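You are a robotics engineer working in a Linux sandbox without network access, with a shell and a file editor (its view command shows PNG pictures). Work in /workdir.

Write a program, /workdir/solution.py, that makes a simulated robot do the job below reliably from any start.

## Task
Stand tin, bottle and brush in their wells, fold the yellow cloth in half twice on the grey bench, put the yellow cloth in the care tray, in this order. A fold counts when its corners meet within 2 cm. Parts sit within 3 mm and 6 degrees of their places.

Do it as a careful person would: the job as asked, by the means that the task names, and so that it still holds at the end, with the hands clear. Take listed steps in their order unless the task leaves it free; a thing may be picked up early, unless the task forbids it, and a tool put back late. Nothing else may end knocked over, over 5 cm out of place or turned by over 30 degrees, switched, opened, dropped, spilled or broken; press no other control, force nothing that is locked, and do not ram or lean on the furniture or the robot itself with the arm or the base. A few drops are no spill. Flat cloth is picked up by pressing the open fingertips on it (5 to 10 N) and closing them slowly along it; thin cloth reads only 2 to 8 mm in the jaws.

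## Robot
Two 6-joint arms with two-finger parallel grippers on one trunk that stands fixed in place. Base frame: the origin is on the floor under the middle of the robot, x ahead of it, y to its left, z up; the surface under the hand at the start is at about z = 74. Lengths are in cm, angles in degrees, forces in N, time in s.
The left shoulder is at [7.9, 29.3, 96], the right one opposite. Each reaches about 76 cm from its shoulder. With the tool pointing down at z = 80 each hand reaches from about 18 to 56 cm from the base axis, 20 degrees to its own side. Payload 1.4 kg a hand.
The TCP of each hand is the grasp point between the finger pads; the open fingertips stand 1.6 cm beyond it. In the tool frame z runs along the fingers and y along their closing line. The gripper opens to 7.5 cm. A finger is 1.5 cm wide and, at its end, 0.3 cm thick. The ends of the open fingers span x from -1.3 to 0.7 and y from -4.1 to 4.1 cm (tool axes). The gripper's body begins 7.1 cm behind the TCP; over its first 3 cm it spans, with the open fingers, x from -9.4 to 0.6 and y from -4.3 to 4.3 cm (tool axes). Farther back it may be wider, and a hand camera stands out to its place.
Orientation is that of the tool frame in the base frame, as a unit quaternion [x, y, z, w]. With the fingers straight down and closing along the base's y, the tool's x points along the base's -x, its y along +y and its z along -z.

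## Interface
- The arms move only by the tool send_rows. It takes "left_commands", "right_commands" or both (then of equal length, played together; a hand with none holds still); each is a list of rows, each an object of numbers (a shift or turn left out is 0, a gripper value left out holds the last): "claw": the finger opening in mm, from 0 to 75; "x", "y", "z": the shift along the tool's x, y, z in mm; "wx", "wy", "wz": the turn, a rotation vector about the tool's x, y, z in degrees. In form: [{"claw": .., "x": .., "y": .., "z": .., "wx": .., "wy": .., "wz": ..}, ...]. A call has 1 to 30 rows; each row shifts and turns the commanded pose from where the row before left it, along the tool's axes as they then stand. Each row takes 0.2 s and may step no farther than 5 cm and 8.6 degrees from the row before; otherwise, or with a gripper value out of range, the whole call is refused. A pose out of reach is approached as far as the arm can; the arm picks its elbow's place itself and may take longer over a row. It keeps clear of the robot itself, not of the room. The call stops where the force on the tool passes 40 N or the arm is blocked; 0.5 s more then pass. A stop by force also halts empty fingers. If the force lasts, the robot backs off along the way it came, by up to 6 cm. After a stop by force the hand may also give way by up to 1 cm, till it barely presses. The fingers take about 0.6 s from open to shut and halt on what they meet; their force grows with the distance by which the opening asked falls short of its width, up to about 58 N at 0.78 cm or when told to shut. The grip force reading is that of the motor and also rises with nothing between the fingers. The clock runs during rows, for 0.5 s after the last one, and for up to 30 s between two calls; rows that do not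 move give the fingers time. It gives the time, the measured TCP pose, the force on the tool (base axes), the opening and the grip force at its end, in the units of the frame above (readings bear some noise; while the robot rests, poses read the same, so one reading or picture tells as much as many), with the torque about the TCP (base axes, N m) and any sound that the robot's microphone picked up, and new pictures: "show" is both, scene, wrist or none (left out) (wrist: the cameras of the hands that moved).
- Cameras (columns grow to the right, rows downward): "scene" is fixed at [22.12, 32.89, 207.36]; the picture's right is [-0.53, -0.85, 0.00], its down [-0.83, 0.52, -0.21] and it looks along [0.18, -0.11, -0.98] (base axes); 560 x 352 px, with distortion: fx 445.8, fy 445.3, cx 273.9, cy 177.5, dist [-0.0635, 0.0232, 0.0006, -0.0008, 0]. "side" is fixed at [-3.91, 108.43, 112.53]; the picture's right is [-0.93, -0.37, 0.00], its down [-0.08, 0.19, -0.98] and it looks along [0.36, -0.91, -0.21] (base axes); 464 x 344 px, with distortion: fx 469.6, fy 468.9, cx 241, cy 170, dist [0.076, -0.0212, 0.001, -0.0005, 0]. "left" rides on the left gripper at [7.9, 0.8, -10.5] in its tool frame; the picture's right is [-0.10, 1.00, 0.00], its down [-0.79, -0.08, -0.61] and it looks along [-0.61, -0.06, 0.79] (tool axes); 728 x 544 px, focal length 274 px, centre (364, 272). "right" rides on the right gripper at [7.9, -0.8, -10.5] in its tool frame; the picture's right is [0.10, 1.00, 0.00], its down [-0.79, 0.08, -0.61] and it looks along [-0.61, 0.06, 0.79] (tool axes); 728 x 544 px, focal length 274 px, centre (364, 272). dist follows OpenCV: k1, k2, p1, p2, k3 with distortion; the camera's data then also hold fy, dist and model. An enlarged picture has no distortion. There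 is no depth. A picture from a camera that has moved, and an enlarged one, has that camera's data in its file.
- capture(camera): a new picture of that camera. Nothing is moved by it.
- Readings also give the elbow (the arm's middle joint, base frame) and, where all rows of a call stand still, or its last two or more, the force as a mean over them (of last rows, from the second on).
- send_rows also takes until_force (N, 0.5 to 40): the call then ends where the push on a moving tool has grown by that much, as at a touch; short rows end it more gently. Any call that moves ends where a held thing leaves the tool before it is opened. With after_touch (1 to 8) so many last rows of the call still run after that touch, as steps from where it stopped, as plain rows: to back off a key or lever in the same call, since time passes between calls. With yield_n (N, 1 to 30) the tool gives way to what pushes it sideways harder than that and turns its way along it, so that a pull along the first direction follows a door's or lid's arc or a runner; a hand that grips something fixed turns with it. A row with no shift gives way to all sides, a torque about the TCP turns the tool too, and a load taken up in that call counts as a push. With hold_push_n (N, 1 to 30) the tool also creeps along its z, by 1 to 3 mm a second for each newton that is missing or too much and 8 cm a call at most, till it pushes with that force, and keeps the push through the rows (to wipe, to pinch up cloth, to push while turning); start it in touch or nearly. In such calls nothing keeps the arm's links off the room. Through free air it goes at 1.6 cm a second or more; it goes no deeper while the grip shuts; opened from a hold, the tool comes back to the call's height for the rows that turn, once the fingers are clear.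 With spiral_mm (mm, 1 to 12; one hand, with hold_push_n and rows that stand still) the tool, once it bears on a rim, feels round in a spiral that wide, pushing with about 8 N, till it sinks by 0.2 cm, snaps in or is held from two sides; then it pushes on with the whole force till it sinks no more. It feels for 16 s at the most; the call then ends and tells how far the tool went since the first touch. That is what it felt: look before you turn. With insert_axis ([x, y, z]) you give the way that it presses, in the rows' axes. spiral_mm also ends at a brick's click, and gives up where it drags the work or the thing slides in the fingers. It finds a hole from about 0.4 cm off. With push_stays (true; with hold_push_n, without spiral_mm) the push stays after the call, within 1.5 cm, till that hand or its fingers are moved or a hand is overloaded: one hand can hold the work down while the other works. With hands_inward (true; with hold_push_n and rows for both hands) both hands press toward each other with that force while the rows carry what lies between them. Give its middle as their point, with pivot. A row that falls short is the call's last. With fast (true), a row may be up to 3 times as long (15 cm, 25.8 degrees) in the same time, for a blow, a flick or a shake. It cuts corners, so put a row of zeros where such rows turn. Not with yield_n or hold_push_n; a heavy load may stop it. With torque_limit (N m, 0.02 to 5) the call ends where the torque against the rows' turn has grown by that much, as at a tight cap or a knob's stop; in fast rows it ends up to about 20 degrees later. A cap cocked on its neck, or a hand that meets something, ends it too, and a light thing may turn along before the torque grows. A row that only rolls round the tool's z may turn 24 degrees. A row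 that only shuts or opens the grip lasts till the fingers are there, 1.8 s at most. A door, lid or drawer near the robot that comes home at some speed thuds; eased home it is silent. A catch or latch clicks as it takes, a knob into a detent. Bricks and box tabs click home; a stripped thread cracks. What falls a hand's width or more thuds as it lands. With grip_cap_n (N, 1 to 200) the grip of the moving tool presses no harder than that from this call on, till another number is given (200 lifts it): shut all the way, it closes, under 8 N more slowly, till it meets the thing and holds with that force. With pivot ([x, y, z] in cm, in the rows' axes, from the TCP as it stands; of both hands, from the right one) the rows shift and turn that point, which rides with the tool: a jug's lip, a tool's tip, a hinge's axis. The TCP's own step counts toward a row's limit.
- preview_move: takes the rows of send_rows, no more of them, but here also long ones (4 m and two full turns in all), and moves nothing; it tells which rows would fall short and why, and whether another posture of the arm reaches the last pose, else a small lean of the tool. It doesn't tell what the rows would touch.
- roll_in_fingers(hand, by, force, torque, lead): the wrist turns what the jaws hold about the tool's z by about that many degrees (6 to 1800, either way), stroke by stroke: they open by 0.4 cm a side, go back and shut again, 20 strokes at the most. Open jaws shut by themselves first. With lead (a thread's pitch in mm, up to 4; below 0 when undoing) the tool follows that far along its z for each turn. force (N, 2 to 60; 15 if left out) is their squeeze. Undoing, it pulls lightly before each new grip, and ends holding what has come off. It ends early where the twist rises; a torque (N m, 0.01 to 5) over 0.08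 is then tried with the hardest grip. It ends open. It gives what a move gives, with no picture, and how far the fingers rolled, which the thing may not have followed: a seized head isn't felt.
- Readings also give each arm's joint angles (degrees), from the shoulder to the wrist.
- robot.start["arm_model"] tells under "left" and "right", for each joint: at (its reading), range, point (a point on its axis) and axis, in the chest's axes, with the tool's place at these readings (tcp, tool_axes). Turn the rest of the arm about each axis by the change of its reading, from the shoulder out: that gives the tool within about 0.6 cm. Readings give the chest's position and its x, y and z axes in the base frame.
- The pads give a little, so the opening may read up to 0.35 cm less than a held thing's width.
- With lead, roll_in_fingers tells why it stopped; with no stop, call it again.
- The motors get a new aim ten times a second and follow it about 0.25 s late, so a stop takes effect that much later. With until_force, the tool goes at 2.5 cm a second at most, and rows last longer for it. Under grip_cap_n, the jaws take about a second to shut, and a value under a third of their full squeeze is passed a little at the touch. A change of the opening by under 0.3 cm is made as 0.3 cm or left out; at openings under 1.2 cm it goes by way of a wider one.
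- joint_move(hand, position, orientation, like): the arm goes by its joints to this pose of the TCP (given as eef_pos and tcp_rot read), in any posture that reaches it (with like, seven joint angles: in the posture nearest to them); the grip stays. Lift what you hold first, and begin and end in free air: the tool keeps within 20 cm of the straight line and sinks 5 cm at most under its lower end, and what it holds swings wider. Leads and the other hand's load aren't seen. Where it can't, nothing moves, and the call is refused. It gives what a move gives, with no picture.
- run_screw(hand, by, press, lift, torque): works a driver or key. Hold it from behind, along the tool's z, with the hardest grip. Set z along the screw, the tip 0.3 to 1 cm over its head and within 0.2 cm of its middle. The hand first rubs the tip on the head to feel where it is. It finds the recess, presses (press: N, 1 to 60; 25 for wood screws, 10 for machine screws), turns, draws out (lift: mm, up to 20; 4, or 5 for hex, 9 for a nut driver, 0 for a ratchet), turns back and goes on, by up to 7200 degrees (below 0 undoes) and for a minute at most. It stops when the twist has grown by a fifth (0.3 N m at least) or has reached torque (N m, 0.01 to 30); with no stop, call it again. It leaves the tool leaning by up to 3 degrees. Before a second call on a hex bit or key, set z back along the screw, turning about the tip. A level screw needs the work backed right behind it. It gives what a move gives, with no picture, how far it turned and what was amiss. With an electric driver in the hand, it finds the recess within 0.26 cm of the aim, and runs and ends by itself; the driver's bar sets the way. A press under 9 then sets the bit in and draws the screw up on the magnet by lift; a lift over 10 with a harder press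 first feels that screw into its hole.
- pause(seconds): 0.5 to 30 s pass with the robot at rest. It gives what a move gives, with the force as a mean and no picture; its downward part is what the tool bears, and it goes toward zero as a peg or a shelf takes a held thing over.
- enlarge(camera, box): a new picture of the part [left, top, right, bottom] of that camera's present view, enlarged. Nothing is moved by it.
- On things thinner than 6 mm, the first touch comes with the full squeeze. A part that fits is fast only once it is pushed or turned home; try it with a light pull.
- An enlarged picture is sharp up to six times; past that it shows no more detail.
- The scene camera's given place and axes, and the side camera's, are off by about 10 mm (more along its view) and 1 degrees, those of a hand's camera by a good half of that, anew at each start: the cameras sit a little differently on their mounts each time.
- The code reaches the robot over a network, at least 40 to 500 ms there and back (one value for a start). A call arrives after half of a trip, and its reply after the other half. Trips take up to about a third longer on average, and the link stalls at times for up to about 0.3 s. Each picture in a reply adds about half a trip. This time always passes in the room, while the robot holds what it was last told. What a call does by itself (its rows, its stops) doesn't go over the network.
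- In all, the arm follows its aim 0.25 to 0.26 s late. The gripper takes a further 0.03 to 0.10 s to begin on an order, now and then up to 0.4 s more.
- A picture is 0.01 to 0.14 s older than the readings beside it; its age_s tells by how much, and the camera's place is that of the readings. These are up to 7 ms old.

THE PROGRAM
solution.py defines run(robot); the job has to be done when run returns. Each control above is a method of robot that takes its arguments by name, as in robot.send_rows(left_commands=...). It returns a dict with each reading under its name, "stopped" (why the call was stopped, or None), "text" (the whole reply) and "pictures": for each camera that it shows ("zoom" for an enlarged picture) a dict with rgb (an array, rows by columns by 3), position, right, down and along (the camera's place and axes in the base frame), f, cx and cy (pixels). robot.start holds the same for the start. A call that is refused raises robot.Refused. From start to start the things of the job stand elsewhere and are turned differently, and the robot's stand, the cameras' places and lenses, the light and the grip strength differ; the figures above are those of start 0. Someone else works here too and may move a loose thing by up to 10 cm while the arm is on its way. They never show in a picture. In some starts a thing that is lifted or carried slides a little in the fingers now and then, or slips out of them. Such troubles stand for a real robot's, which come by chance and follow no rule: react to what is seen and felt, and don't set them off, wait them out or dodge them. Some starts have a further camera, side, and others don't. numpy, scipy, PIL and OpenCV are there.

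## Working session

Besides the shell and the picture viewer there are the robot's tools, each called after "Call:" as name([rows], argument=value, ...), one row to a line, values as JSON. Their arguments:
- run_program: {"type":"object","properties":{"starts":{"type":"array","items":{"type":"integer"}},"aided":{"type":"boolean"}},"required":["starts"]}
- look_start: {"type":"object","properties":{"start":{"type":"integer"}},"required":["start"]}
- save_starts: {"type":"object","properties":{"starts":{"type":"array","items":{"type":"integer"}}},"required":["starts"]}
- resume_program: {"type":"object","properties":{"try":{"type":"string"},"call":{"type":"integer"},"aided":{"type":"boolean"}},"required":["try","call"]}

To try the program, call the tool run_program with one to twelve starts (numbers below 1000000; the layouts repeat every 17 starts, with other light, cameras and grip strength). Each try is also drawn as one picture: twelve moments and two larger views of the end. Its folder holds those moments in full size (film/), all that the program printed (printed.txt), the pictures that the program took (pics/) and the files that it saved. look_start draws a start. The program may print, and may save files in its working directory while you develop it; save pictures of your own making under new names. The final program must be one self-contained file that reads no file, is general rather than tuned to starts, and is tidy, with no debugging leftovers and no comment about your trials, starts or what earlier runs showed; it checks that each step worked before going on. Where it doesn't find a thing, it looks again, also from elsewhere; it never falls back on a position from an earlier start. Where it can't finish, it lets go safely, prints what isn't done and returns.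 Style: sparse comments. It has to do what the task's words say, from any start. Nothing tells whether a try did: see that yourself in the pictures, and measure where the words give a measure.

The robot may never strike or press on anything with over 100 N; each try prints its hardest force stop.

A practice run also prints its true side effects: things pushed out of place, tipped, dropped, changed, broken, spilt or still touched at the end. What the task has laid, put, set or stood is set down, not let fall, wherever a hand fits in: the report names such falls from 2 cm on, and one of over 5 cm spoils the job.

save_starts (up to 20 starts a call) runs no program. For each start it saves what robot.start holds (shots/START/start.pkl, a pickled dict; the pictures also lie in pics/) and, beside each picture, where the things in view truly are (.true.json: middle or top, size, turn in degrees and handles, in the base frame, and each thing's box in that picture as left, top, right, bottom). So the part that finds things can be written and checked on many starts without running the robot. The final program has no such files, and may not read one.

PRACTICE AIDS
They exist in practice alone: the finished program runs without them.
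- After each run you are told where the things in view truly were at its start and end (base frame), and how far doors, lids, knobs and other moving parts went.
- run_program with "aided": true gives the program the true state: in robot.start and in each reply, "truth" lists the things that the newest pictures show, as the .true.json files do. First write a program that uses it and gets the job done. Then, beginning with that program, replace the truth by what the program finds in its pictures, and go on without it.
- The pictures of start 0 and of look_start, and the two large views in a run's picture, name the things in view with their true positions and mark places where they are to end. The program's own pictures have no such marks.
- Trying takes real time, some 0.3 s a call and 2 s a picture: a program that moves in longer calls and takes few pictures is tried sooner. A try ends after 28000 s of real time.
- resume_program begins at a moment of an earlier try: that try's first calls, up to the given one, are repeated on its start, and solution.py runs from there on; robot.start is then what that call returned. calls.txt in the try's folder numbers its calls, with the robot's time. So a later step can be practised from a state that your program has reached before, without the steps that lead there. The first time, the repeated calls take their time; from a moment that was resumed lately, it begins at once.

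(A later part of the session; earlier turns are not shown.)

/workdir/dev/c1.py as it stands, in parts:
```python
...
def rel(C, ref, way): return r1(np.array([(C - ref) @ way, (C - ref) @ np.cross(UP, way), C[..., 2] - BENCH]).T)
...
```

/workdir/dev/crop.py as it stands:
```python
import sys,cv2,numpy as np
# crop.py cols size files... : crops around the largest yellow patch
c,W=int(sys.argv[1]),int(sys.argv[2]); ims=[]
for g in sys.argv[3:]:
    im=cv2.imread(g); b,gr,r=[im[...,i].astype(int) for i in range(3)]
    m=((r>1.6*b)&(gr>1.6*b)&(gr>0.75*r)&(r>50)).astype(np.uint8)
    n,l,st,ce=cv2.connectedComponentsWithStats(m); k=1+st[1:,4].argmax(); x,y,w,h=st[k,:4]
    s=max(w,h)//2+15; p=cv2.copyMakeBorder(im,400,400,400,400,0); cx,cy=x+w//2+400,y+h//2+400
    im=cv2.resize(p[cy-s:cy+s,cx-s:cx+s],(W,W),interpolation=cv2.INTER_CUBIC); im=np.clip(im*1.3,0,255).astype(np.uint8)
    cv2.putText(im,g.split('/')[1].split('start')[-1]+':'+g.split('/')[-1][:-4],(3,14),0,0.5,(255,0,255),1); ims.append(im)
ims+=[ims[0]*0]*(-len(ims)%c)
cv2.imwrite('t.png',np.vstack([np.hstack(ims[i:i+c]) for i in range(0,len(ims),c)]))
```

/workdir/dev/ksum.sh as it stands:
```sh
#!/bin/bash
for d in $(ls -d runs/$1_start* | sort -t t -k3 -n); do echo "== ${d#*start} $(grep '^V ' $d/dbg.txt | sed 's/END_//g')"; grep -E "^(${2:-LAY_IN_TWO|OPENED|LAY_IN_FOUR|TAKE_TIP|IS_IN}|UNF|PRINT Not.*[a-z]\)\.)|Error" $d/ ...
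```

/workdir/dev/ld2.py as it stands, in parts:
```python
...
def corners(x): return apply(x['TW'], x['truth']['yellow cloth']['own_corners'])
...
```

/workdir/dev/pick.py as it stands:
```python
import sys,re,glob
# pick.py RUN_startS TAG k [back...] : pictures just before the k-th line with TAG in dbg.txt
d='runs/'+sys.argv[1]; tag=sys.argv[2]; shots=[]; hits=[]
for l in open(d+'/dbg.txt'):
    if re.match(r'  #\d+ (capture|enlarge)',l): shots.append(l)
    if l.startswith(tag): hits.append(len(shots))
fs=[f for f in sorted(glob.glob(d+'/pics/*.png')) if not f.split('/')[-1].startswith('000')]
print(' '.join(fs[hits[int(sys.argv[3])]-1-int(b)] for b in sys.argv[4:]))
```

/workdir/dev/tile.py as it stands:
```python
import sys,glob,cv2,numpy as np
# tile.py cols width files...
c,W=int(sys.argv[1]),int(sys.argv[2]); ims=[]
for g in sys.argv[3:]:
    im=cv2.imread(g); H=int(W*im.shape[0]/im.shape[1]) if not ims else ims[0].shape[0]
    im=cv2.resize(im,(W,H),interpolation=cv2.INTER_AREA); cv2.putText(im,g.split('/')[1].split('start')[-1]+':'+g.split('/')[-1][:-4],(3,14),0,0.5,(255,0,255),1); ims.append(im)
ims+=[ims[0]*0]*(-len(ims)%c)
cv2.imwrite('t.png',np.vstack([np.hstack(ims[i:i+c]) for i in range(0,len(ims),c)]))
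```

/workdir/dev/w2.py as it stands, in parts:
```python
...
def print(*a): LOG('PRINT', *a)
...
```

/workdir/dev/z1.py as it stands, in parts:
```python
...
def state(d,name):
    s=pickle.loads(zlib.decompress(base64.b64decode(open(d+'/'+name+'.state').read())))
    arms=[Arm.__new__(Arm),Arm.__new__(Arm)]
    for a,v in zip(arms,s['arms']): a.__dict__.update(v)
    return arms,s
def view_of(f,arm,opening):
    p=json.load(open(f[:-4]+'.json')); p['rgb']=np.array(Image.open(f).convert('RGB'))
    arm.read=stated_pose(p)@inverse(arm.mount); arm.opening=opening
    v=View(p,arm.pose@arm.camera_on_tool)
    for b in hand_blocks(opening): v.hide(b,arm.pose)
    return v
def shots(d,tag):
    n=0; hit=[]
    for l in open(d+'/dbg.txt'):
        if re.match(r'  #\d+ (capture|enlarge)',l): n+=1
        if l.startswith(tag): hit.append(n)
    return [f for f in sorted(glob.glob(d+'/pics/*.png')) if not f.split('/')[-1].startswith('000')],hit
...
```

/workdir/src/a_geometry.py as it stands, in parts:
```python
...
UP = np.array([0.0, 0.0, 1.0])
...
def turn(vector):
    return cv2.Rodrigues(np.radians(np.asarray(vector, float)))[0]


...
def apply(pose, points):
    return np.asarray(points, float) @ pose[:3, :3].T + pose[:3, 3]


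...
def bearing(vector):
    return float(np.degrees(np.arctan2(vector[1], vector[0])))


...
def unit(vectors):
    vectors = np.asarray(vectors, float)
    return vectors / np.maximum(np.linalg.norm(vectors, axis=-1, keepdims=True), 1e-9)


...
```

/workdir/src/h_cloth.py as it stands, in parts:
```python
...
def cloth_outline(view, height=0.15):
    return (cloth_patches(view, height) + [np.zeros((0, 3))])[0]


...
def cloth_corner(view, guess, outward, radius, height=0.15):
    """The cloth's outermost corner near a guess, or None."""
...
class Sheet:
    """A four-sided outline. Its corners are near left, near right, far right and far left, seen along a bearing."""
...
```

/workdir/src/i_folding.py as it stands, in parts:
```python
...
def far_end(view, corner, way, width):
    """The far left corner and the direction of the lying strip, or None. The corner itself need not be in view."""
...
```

```bash
cd /workdir; dev/ksum.sh 076 "LAY_IN_TWO|TURN_STRIP|FOLD_OVER|FOLD_AGAIN|TURN_STACK|TAKE_TIP|IS_IN|wrapper"
```

```text
== 102 
TWO L 0.1 -0.1 0.2 R 0.3 0.7 0.3
TURN_STRIP L 0.3 -0.0 0.1 R 0.7 0.5 0.1 dir 14
FOLD_OVER LT 0.3 0.1 0.2 RT 0.7 0.4 0.5 RB 0.0 0.4 1.2 max 1.3 dir 16
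FOLD_AGAIN LT 0.3 0.1 0.2 RT 0.5 0.5 0.5 RB 0.0 0.4 0.8 max 0.9 dir 20
TURN_STACK LT 0.3 0.1 0.2 RT 0.4 0.5 0.5 RB -0.0 0.4 0.8 max 0.9 dir 83
TIP False 3.84 LT 0.2 0.1 0.2 RT 0.3 0.4 0.5 RB -0.1 0.4 0.8 max 0.9 dir 83
TIP 0.25 LT 0.3 0.1 0.2 RT 0.5 0.4 0.5 RB -0.1 0.3 0.9 max 1.0 dir 62
TRAY None LT -0.0 -0.2 0.2 RT -1.1 -0.3 0.7 RB -1.3 -0.2 0.9 max 1.6 dir 73 at 1.0 0.7
== 103 
TWO L -0.4 -0.3 0.2 R 0.4 0.6 0.2
TURN_STRIP L -0.3 0.7 0.0 R 0.6 0.0 0.2 dir 16
FOLD_OVER LT -0.2 1.2 0.0 RT 1.4 0.4 0.9 RB 0.4 1.4 0.7 max 2.0 dir 24
FOLD_AGAIN LT -0.3 1.2 0.1 RT 1.4 0.4 0.8 RB 0.3 1.4 0.8 max 1.9 dir 29
TURN_STACK LT -0.3 1.2 0.1 RT 1.3 0.7 0.8 RB 0.2 1.5 0.8 max 1.8 dir 85
TIP 0.45 LT -0.2 1.2 0.1 RT 1.5 0.6 0.8 RB 0.1 1.4 0.9 max 1.9 dir 87
TRAY None LT 0.1 0.4 1.0 RT 1.5 -0.8 1.0 RB -0.2 -0.3 0.9 max 2.0 dir 101 at -1.3 -0.9
== 104 
TWO L 0.4 0.3 0.1 R -0.2 1.0 0.1
TURN_STRIP L 0.6 -0.1 0.0 R 0.9 0.6 0.0 dir 15
FOLD_OVER LT 0.8 0.0 0.0 RT -0.8 1.9 0.1 RB -1.7 1.6 0.4 max 3.0 dir 7
FOLD_AGAIN LT 0.7 -0.0 0.0 RT -0.9 2.0 0.2 RB -1.8 1.6 0.4 max 3.0 dir 8
TURN_STACK LT 0.7 0.0 0.0 RT -1.1 1.9 0.2 RB -1.9 1.7 0.4 max 3.1 dir 79
TIP 0.31 LT 0.7 0.0 0.0 RT -1.0 1.8 0.6 RB -2.2 1.2 0.7 max 3.2 dir 81
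TRAY None LT 0.6 -0.6 0.1 RT -1.1 0.7 1.0 RB -2.4 0.3 0.9 max 3.2 dir 79 at -0.0 -0.5
== 105 
TWO L 0.6 0.0 0.2 R 0.3 0.5 0.2
TURN_STRIP L 0.2 0.0 0.1 R 0.5 0.1 0.2 dir 16
FOLD_OVER LT -0.1 0.1 0.1 RT 0.9 0.7 0.6 RB 0.6 0.6 0.8 max 1.2 dir 19
FOLD_AGAIN LT -0.1 0.3 0.1 RT 0.9 0.7 0.5 RB 0.5 0.7 0.7 max 1.2 dir 23
TURN_STACK LT -0.0 0.2 0.1 RT 0.9 0.7 0.6 RB 0.6 0.7 0.7 max 1.3 dir 85
TIP 0.76 LT -0.0 0.3 0.1 RT 1.0 0.2 0.7 RB 0.5 0.1 0.8 max 1.2 dir 85
TRAY None LT -0.0 -0.1 0.2 RT 0.4 -0.9 0.8 RB -0.3 -1.0 0.9 max 1.3 dir 100 at -0.2 0.2
== 106 
TWO L 0.3 0.3 0.1 R 0.2 0.9 0.2
TURN_STRIP L 0.6 -0.1 0.1 R 0.8 0.9 0.0 dir 15
FOLD_OVER LT 0.4 -0.0 0.0 RT 1.1 0.8 0.6 RB 0.5 0.7 1.0 max 1.5 dir 18
FOLD_AGAIN LT 0.5 -0.1 0.1 RT 1.1 0.8 0.5 RB 0.6 0.7 0.7 max 1.4 dir 22
TURN_STACK LT 0.5 -0.0 0.1 RT 1.0 0.9 0.5 RB 0.6 0.8 0.7 max 1.4 dir 84
TIP 0.34 LT 0.4 -0.0 0.1 RT 0.9 0.8 0.7 RB 0.4 0.6 0.8 max 1.4 dir 80
TRAY None LT 0.0 -0.3 0.1 RT -0.0 0.1 0.7 RB -0.2 -0.1 0.9 max 0.9 dir 88 at -0.1 0.3
== 107 
TWO L 0.3 -0.0 0.2 R 0.2 0.7 0.2
TURN_STRIP L 0.3 -0.2 0.3 R 0.5 0.4 0.1 dir 16
FOLD_OVER LT 0.0 0.0 0.2 RT 0.9 0.9 1.3 RB 0.4 0.8 1.9 max 2.1 dir 20
FOLD_AGAIN LT 0.0 0.0 0.2 RT 0.8 0.8 1.0 RB 0.5 0.9 1.2 max 1.6 dir 23
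TURN_STACK LT -0.1 0.1 0.1 RT 0.8 1.0 0.9 RB 0.4 0.9 1.2 max 1.6 dir 86
TIP 0.49 LT -0.0 0.1 0.1 RT 0.8 0.9 0.8 RB 0.3 0.8 1.0 max 1.4 dir 86
TRAY None LT 0.1 -0.1 0.1 RT 0.1 0.3 0.8 RB -0.3 0.3 1.0 max 1.1 dir 89 at -0.5 0.4
== 108 
TWO L 0.1 -0.1 0.2 R 0.7 0.6 0.4
TURN_STRIP L 0.2 -0.0 0.2 R 0.6 0.7 0.0 dir 14
FOLD_OVER LT 0.2 0.0 0.1 RT 1.1 0.8 0.8 RB 0.7 0.2 0.9 max 1.6 dir 14
FOLD_AGAIN LT 0.2 0.1 0.1 RT 1.1 0.9 0.6 RB 0.6 0.3 0.8 max 1.6 dir 16
TURN_STACK LT 0.2 0.1 0.1 RT 1.0 1.0 0.7 RB 0.5 0.4 0.8 max 1.6 dir 85
TIP False 3.8 LT 0.3 0.2 0.1 RT 1.2 1.0 0.6 RB 0.6 0.5 0.8 max 1.6 dir 87
TIP 0.36 LT 0.3 0.2 0.1 RT 1.1 0.9 0.8 RB 0.4 0.5 0.8 max 1.6 dir 85
TRAY None LT 0.3 0.1 0.2 RT 1.2 0.5 1.0 RB 0.0 0.0 0.9 max 1.6 dir 96 at 0.2 -0.9
== 109 
TWO L 0.7 0.0 0.1 R 0.8 0.7 0.4
TURN_STRIP L 0.5 -0.5 0.1 R 0.8 0.5 0.1 dir 17
FOLD_OVER LT 0.2 -0.5 0.1 RT -0.4 0.7 1.0 RB -1.1 1.0 1.6 max 2.5 dir 15
FOLD_AGAIN LT 0.2 -0.4 0.1 RT -0.4 0.8 0.6 RB -0.8 1.2 0.8 max 2.0 dir 17
TURN_STACK LT 0.2 -0.4 0.1 RT -0.5 0.8 0.6 RB -0.9 1.1 0.8 max 1.9 dir 82
TIP 0.55 LT 0.2 -0.4 0.1 RT -0.5 0.5 0.8 RB -1.3 0.4 0.9 max 1.9 dir 91
TRAY None LT 0.2 -0.9 0.1 RT -0.5 -0.8 0.9 RB -1.3 -0.9 1.0 max 1.9 dir 97 at -0.5 1.1
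== 110 
TWO L -1.0 -0.4 0.0 R 0.2 0.4 0.2
TURN_STRIP L -0.4 1.0 0.0 R 0.2 0.2 0.2 dir 14
FOLD_OVER LT -0.3 1.2 0.0 RT -0.4 1.9 0.9 RB -1.3 1.7 1.2 max 2.5 dir 15
FOLD_AGAIN LT -0.3 1.3 0.0 RT -0.4 1.9 0.6 RB -1.3 1.7 0.7 max 2.3 dir 19
TURN_STACK LT -0.2 1.3 0.0 RT -0.4 2.0 0.5 RB -1.3 1.8 0.7 max 2.3 dir 84
TIP 0.4 LT -0.3 1.3 0.0 RT -0.5 1.9 0.6 RB -1.4 1.5 0.8 max 2.2 dir 72
TRAY None LT -0.4 0.4 0.2 RT -0.7 1.0 0.9 RB -1.6 0.7 0.9 max 1.9 dir 77 at 1.4 0.5
== 111 
TWO L 0.2 0.3 0.1 R -0.1 0.9 0.3
TURN_STRIP L 0.4 0.0 0.1 R 0.8 0.7 0.0 dir 16
FOLD_OVER LT 0.4 0.1 0.1 RT -0.3 2.0 0.2 RB -1.4 1.5 0.9 max 2.5 dir 13
FOLD_AGAIN LT 0.5 0.2 0.1 RT -0.2 2.0 0.2 RB -1.3 1.5 0.6 max 2.3 dir 17
TURN_STACK LT 0.4 0.2 0.1 RT -0.4 2.1 0.3 RB -1.5 1.5 0.6 max 2.3 dir 78
TIP 0.31 LT 0.5 0.1 0.1 RT -0.4 2.1 0.2 RB -1.6 1.6 0.5 max 2.6 dir 80
TRAY None LT 0.6 0.0 0.2 RT -0.4 1.5 0.7 RB -1.8 1.1 0.9 max 2.7 dir 87 at -0.7 -0.2
== 112 
TWO L -0.1 0.1 0.2 R 0.3 0.8 0.3
TURN_STRIP L 0.1 0.2 0.1 R 0.7 0.6 0.0 dir 15
FOLD_OVER LT 0.1 0.3 0.1 RT -1.5 1.8 0.6 RB -2.1 1.6 1.1 max 2.9 dir 9
FOLD_AGAIN LT 0.2 0.4 0.1 RT -1.5 1.9 0.5 RB -2.1 1.5 0.7 max 2.6 dir 12
TURN_STACK LT 0.2 0.4 0.1 RT -1.5 2.0 0.5 RB -2.1 1.6 0.7 max 2.7 dir 83
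TIP 0.68 LT 0.1 0.4 0.1 RT -1.4 1.7 0.8 RB -2.2 1.1 0.9 max 2.7 dir 82
TRAY None LT 0.4 0.1 0.2 RT -1.1 0.5 1.3 RB -1.9 0.1 1.1 max 2.5 dir 82 at 0.1 -0.6
== 113 
TWO L -0.3 -0.2 0.4 R 0.2 0.4 0.2
TURN_STRIP L -0.1 0.6 0.2 R 0.5 0.3 0.1 dir 13
FOLD_OVER LT 0.3 0.7 0.1 RT 0.5 1.8 1.2 RB -1.1 1.7 1.5 max 2.5 dir 14
FOLD_AGAIN LT 0.2 0.8 0.1 RT 0.5 1.9 1.1 RB -1.0 1.9 0.9 max 2.3 dir 18
TURN_STACK LT 0.2 0.7 0.1 RT 0.5 2.0 1.0 RB -1.0 1.9 0.9 max 2.3 dir 83
TIP 0.35 LT 0.2 0.6 0.1 RT 0.4 1.7 1.2 RB -1.4 1.4 0.9 max 2.1 dir 80
TRAY None LT 0.3 0.2 0.4 RT -0.0 0.9 1.4 RB -1.9 0.5 0.9 max 2.2 dir 82 at 1.4 -0.0
```

```bash
cd /workdir; F=""; for s in $(seq 102 113); do F="$F $(python3 dev/pick.py 076_start$s FOLD_AGAIN 0 0)"; done; python3 dev/crop.py 6 320 $F; cp t.png t1.png;  F=""; for s in $(seq 102 113); do F="$F $(python3 dev/pick.py 076_start$s IS_IN 0 0)"; done; python3 dev/tile.py 6 320 $F; python3 -c "
import cv2,numpy as np
cv2.imwrite('t.png',np.vstack([cv2.imread('t1.png'),cv2.imread('t.png')]))"
```

```text
(no output)
```

View /workdir/t.png

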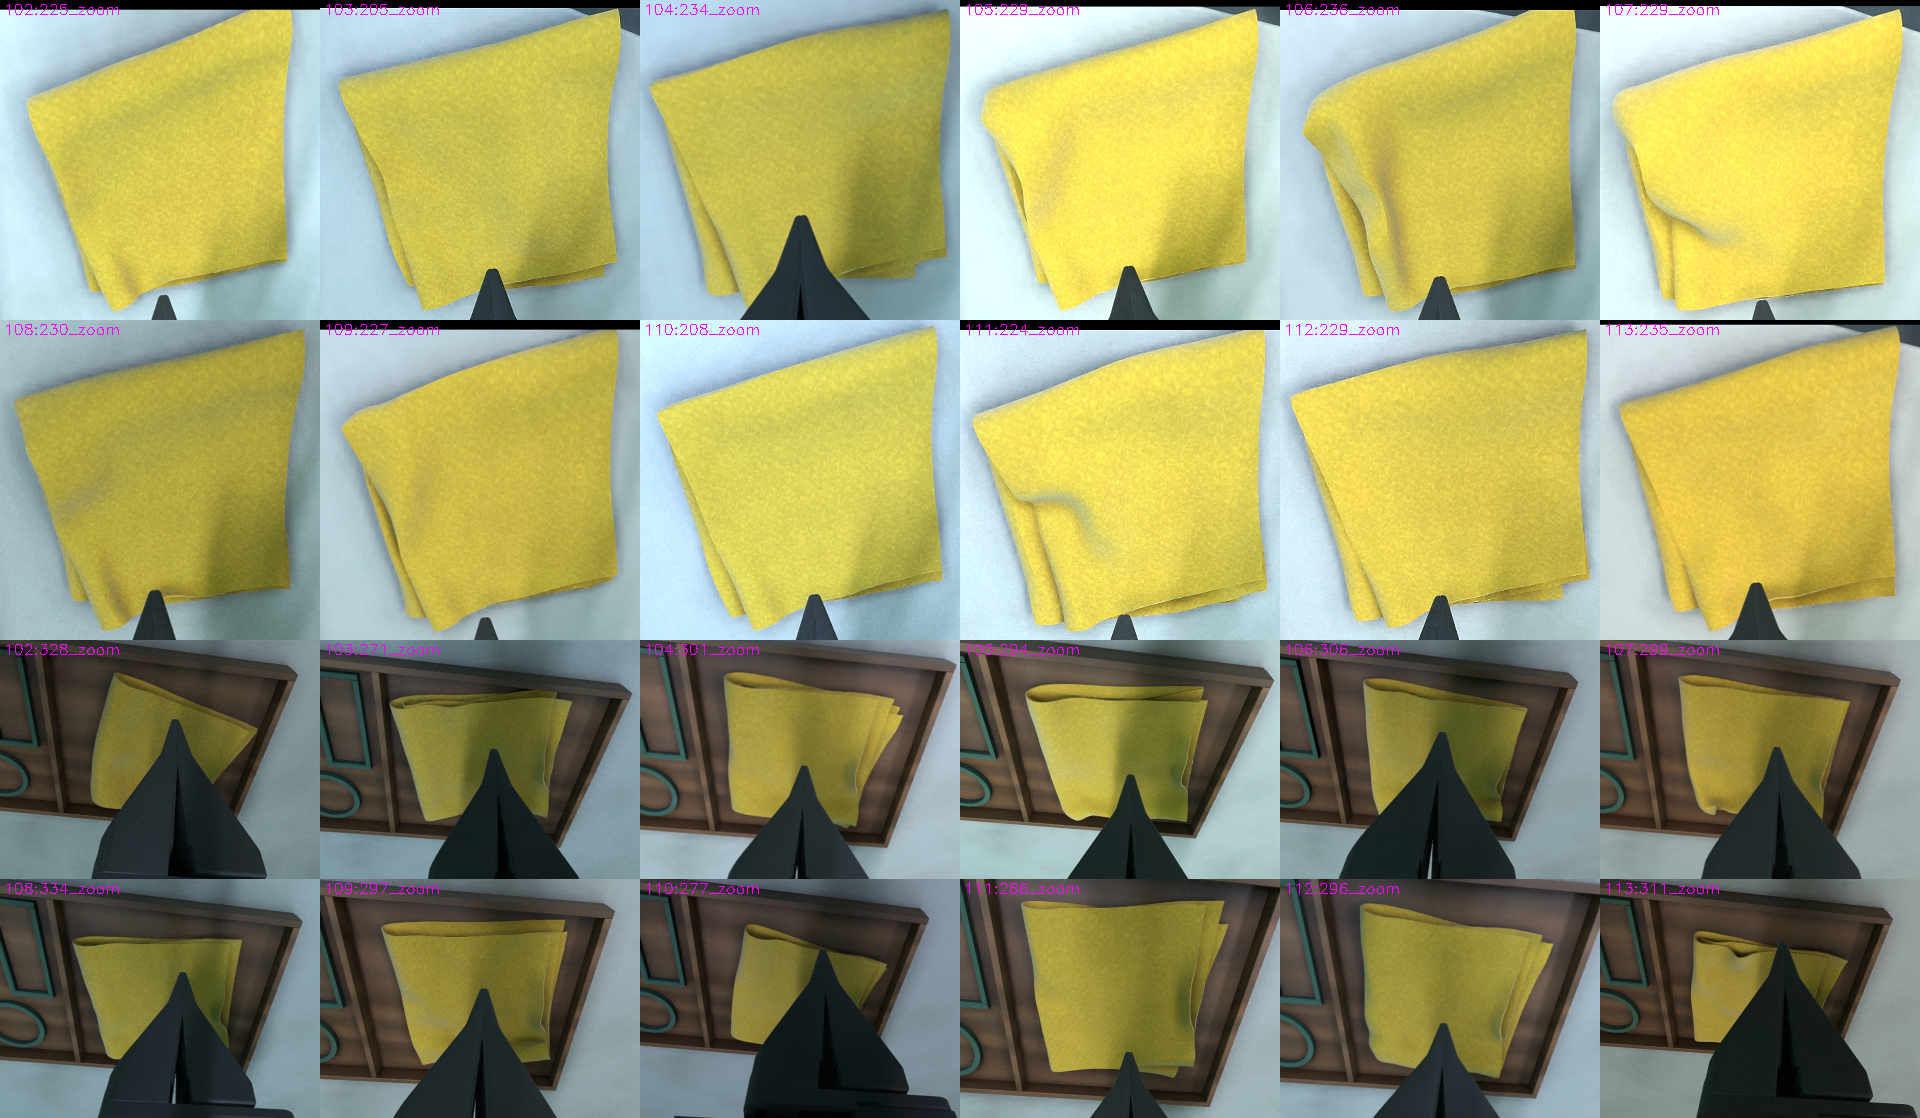

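```bash
cd /workdir; cat > dev/z3.py <<'EOF'
from z1 import *
run=sys.argv[1]
for d in sorted(glob.glob('runs/%s_start*'%run)):
    try: (L,R),s=state(d,'strip'); _,s2=state(d,'stack')
    except Exception: continue
    fs,hit=shots(d,'TAKE_END'); h=hit[-1]
    _,ts=shots(d,'TURN_STRIP')
    sh=Sheet(cloth_outline(view_of(fs[ts[0]],L,0.0),0.4),12)
    place=s['extra']['place']; way=sh.far
    tipx=(sh.corners[0]+7.2*sh.right+2*way)[0]
    corner=sh.corners[3]-(max(tipx-max(place[0]-10.5,21),0)/way[0]+1)*way
    out=[]
    for f in fs[h:h+2]:
        v=view_of(f,L,0.4); r=far_end(v,corner,way,sh.width/2+1.3)
        if r: corner,way=r
        seen=cloth_corner(v,corner,unit(way+np.cross(UP,way)),3) is not None
        out+=[seen,corner[:2],round(bearing(way))]
    C=apply(s2['rig']['TW'],s2['truth']['yellow cloth']['own_corners'])[s2['rig']['o']]
    M=turn([0,0,-bearing(way)])
    print(d[-3:],'strip dir %.0f'%bearing(sh.far),*out,'| rel. to estimate: LB',(M@(C[3]-corner))[:2],'LT',(M@(C[0]-corner))[:2],'RT',(M@(C[1]-corner))[:2],'RB',(M@(C[2]-corner))[:2])
    print('     ',[l.strip()[9:] for l in open(d+'/dbg.txt') if l.startswith('TAKE_END')])
EOF
python3 dev/z3.py 076; grep -A22 "^TAKE_END" runs/076_start104/dbg.txt | cut -c1-200
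```

```text
102 strip dir 13 True [44.4 28.2] 13 True [44.4 28.2] 14 | rel. to estimate: LB [-1.9  0.4] LT [-1.7  0.5] RT [-1.5  0.9] RB [-1.9  0.8]
      ["(True, 0.56, 'pinch', ([3.2, -7.6, 0.1], [4.0, -7.3, 0.2]))"]
103 strip dir 17 False [45.7 18.4] 23 True [45.8 18.4] 22 | rel. to estimate: LB [-1.  -0.6] LT [-1.4  0.5] RT [ 0.3 -0.1] RB [-0.9  0.8]
      ["(True, 0.38, 'pinch', ([3.1, -7.6, -0.2], [3.7, -7.8, 0.0]))"]
104 strip dir 13 False [44.  21.1] 13 True [44.5 19.8] 11 | rel. to estimate: LB [-0.1 -0.3] LT [ 0.6 -0.3] RT [-1.   1.7] RB [-1.8  1.4]
      ["(True, 0.29, 'pinch', ([3.0, -7.8, -0.1], [4.0, -7.5, -0.1]))"]
105 strip dir 15 False [45.6 18.9] 15 True [45.5 18.3] 17 | rel. to estimate: LB [-1.3  0. ] LT [-1.5  0.3] RT [-0.6  0.8] RB [-0.9  0.8]
      ["(True, 0.4, 'pinch', ([3.3, -7.7, -0.0], [3.8, -7.7, 0.2]))"]
106 strip dir 15 False [46.3 16.4] 14 True [46.6 15.4] 14 | rel. to estimate: LB [-2.3  0.7] LT [-1.8  0.7] RT [-1.4  1.6] RB [-1.8  1.5]
      ["(True, 0.44, 'pinch', ([3.1, -8.6, -0.3], [4.1, -7.9, -0.3]))"]
107 strip dir 15 True [46.8 18.7] 20 True [46.6 18.9] 20 | rel. to estimate: LB [-0.6  0.3] LT [-0.6  0.3] RT [0.1 1.2] RB [-0.2  1.2]
      ["(True, 0.51, 'pinch', ([2.9, -7.9, 0.2], [3.5, -7.6, 0.3]))"]
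108 strip dir 13 False [44.9 25.2] 13 True [45.1 24.7] 13 | rel. to estimate: LB [-0.6 -0.1] LT [-0.4  0.1] RT [0.5 0.9] RB [0.  0.3]
      ["(True, 0.43, 'pinch', ([3.0, -8.1, -0.3], [3.8, -7.6, -0.3]))"]
109 strip dir 16 True [48.2 15.2] 15 True [48.2 15.3] 14 | rel. to estimate: LB [-0.6  0.8] LT [-0.4  0.4] RT [-1.1  1.6] RB [-1.5  1.9]
      ["(True, 0.42, 'pinch', ([3.2, -7.7, -0.1], [4.1, -7.4, 0.0]))"]
110 strip dir 15 True [47.2 15. ] 16 True [46.9 15.5] 16 | rel. to estimate: LB [-1.2 -0.4] LT [-1.6  0.8] RT [-1.7  1.5] RB [-2.6  1.2]
      ["(True, 0.4, 'pinch', ([3.6, -7.8, -0.3], [3.8, -7.6, -0.1]))"]
111 strip dir 16 False [42.6 16.6] 18 True [42.9 16. ] 17 | rel. to estimate: LB [-1.  -0.5] LT [-0.5 -0.4] RT [-1.2  1.5] RB [-2.3  1. ]
      ["(True, 0.42, 'pinch', ([3.1, -7.9, -0.1], [4.0, -7.4, -0.1]))"]
112 strip dir 14 False [43.5 22.9] 15 True [43.3 22.4] 15 | rel. to estimate: LB [-0.  -0.7] LT [ 0.2 -0.4] RT [-1.4  1.3] RB [-2.   0.9]
      ["(True, 0.58, 'pinch', ([3.3, -7.6, -0.0], [4.2, -7.2, -0.0]))"]
113 strip dir 14 False [43.8 17.5] 20 True [44.2 17.5] 17 | rel. to estimate: LB [-0.8 -0.3] LT [-0.6  0.5] RT [-0.3  1.7] RB [-1.8  1.6]
      ["(True, 0.4, 'pinch', ([3.6, -8.2, -0.3], [4.2, -8.0, -0.2]))"]
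TAKE_END (True, 0.29, 'pinch', ([3.0, -7.8, -0.1], [4.0, -7.5, -0.1]))
  #171 send_rows t=316.3 real=27.2 {'left_commands': 20} l p=[27.82, 9.96, 83.28] F=[-2.5, 2.4, 0.0] T=[0.0, -0.11, 0.03] w=0.29 g=54 
  #172 send_rows t=319.2 real=11.8 {'left_commands': 9} l p=[32.91, 11.24, 83.24] F=[-2.7, 1.5, 0.6] T=[0.04, -0.07, 0.0] w=0.29 g=54 
  #173 capture t=319.2 real=3.1 {'camera': 'left'} 
CLOTH_CORNER []
CLOTH_CORNER None
  #174 send_rows t=323.1 real=13.3 {'left_commands': 10} l p=[38.52, 14.41, 81.08] F=[-3.5, 0.3, -0.5] T=[0.08, -0.13, 0.06] w=0.29 g=54 
  #175 capture t=323.1 real=3.3 {'camera': 'left'} 
CLOTH_CORNER []
CLOTH_CORNER [(0, [-0.3, -0.0], [0.2]), (3, [0.5, -0.0], [0.1])]
  #176 send_rows t=326.7 real=19.5 {'left_commands': 9} l p=[42.04, 14.23, 77.59] F=[-4.7, 0.6, 1.3] T=[0.01, -0.09, 0.02] w=0.29 g=54 
  #177 send_rows t=328.6 real=14.9 {'left_commands': 3} l p=[41.99, 14.27, 77.62] F=[-4.7, 0.0, 1.0] T=[-0.02, 0.0, 0.03] w=1.79 g=0 
  #178 send_rows t=331.3 real=13.4 {'left_commands': 8} l p=[42.69, 14.51, 77.41] F=[3.4, -0.9, -1.4] T=[-0.02, 0.06, -0.05] w=3.48 g=0 
  #179 send_rows t=335.7 real=8.6 {'left_commands': 17} l p=[46.78, 15.1, 81.27] F=[0.5, -0.7, -1.7] T=[0.04, -0.04, 0.05] w=3.48 g=0 
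  #180 enlarge t=335.7 real=1.3 {'camera': 'side', 'box': [262, 140, 379, 227]} 
FOLD_OVER (True, ('LT', [0.8, 0.0, 0.0], 'RT', [-0.8, 1.9, 0.1], 'RB', [-1.7, 1.6, 0.4], 'max 3.0', 'dir 7'))
  #181 send_rows t=338.8 real=2.3 {'left_commands': 6} l p=[39.55, 17.92, 79.72] F=[2.6, -1.4, -1.4] T=[0.02, 0.04, -0.01] w=0.00 g=41 
  #182 send_rows t=340.6 real=1.6 {'left_commands': 4} l p=[39.38, 17.93, 77.34] F=[-0.2, 0.2, 0.8] T=[0.03, 0.01, 0.02] w=0.00 g=42 
  #183 send_rows t=342.2 real=1.9 {'left_commands': 3} l p=[39.43, 17.97, 77.33] F=[-3.2, 0.5, 1.3] T=[0.03, 0.06, 0.03] w=0.00 g=42 
  #184 send_rows t=343.9 real=1.3 {'left_commands': 3} l p=[39.75, 17.93, 77.36] F=[-1.8, 0.1, 1.1] T=[0.04, 0.06, 0.03] w=0.00 g=41 
  #185 send_rows t=345.9 real=3.8 {'left_commands': 5} l p=[39.25, 18.08, 76.17] F=[0.1, 0.2, 1.3] T=[0.06, 0.04, 0.02] w=0.00 g=42 
  #186 send_rows t=347.6 real=5.1 {'left_commands': 3} l p=[39.26, 18.06, 76.04] F=[-2.0, 1.4, 3.3] T=[0.07, 0.07, 0.03] w=0.00 g=42 
  #187 send_rows t=349.3 real=5.3 {'left_commands': 3} l p=[39.27, 18.05, 76.02] F=[-1.8, 0.3, 4.2] T=[0.05, 0.03, -0.01] w=0.00 g=42 
```

```bash
cd /workdir; F=""; for s in 104 111 112 109 102 106; do F="$F $(python3 dev/pick.py 076_start$s FOLD_OVER 0 3 2 1 0)"; done; python3 dev/tile.py 8 250 $F; python3 dev/tile.py 4 400 $F
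```

```text
(no output)
```

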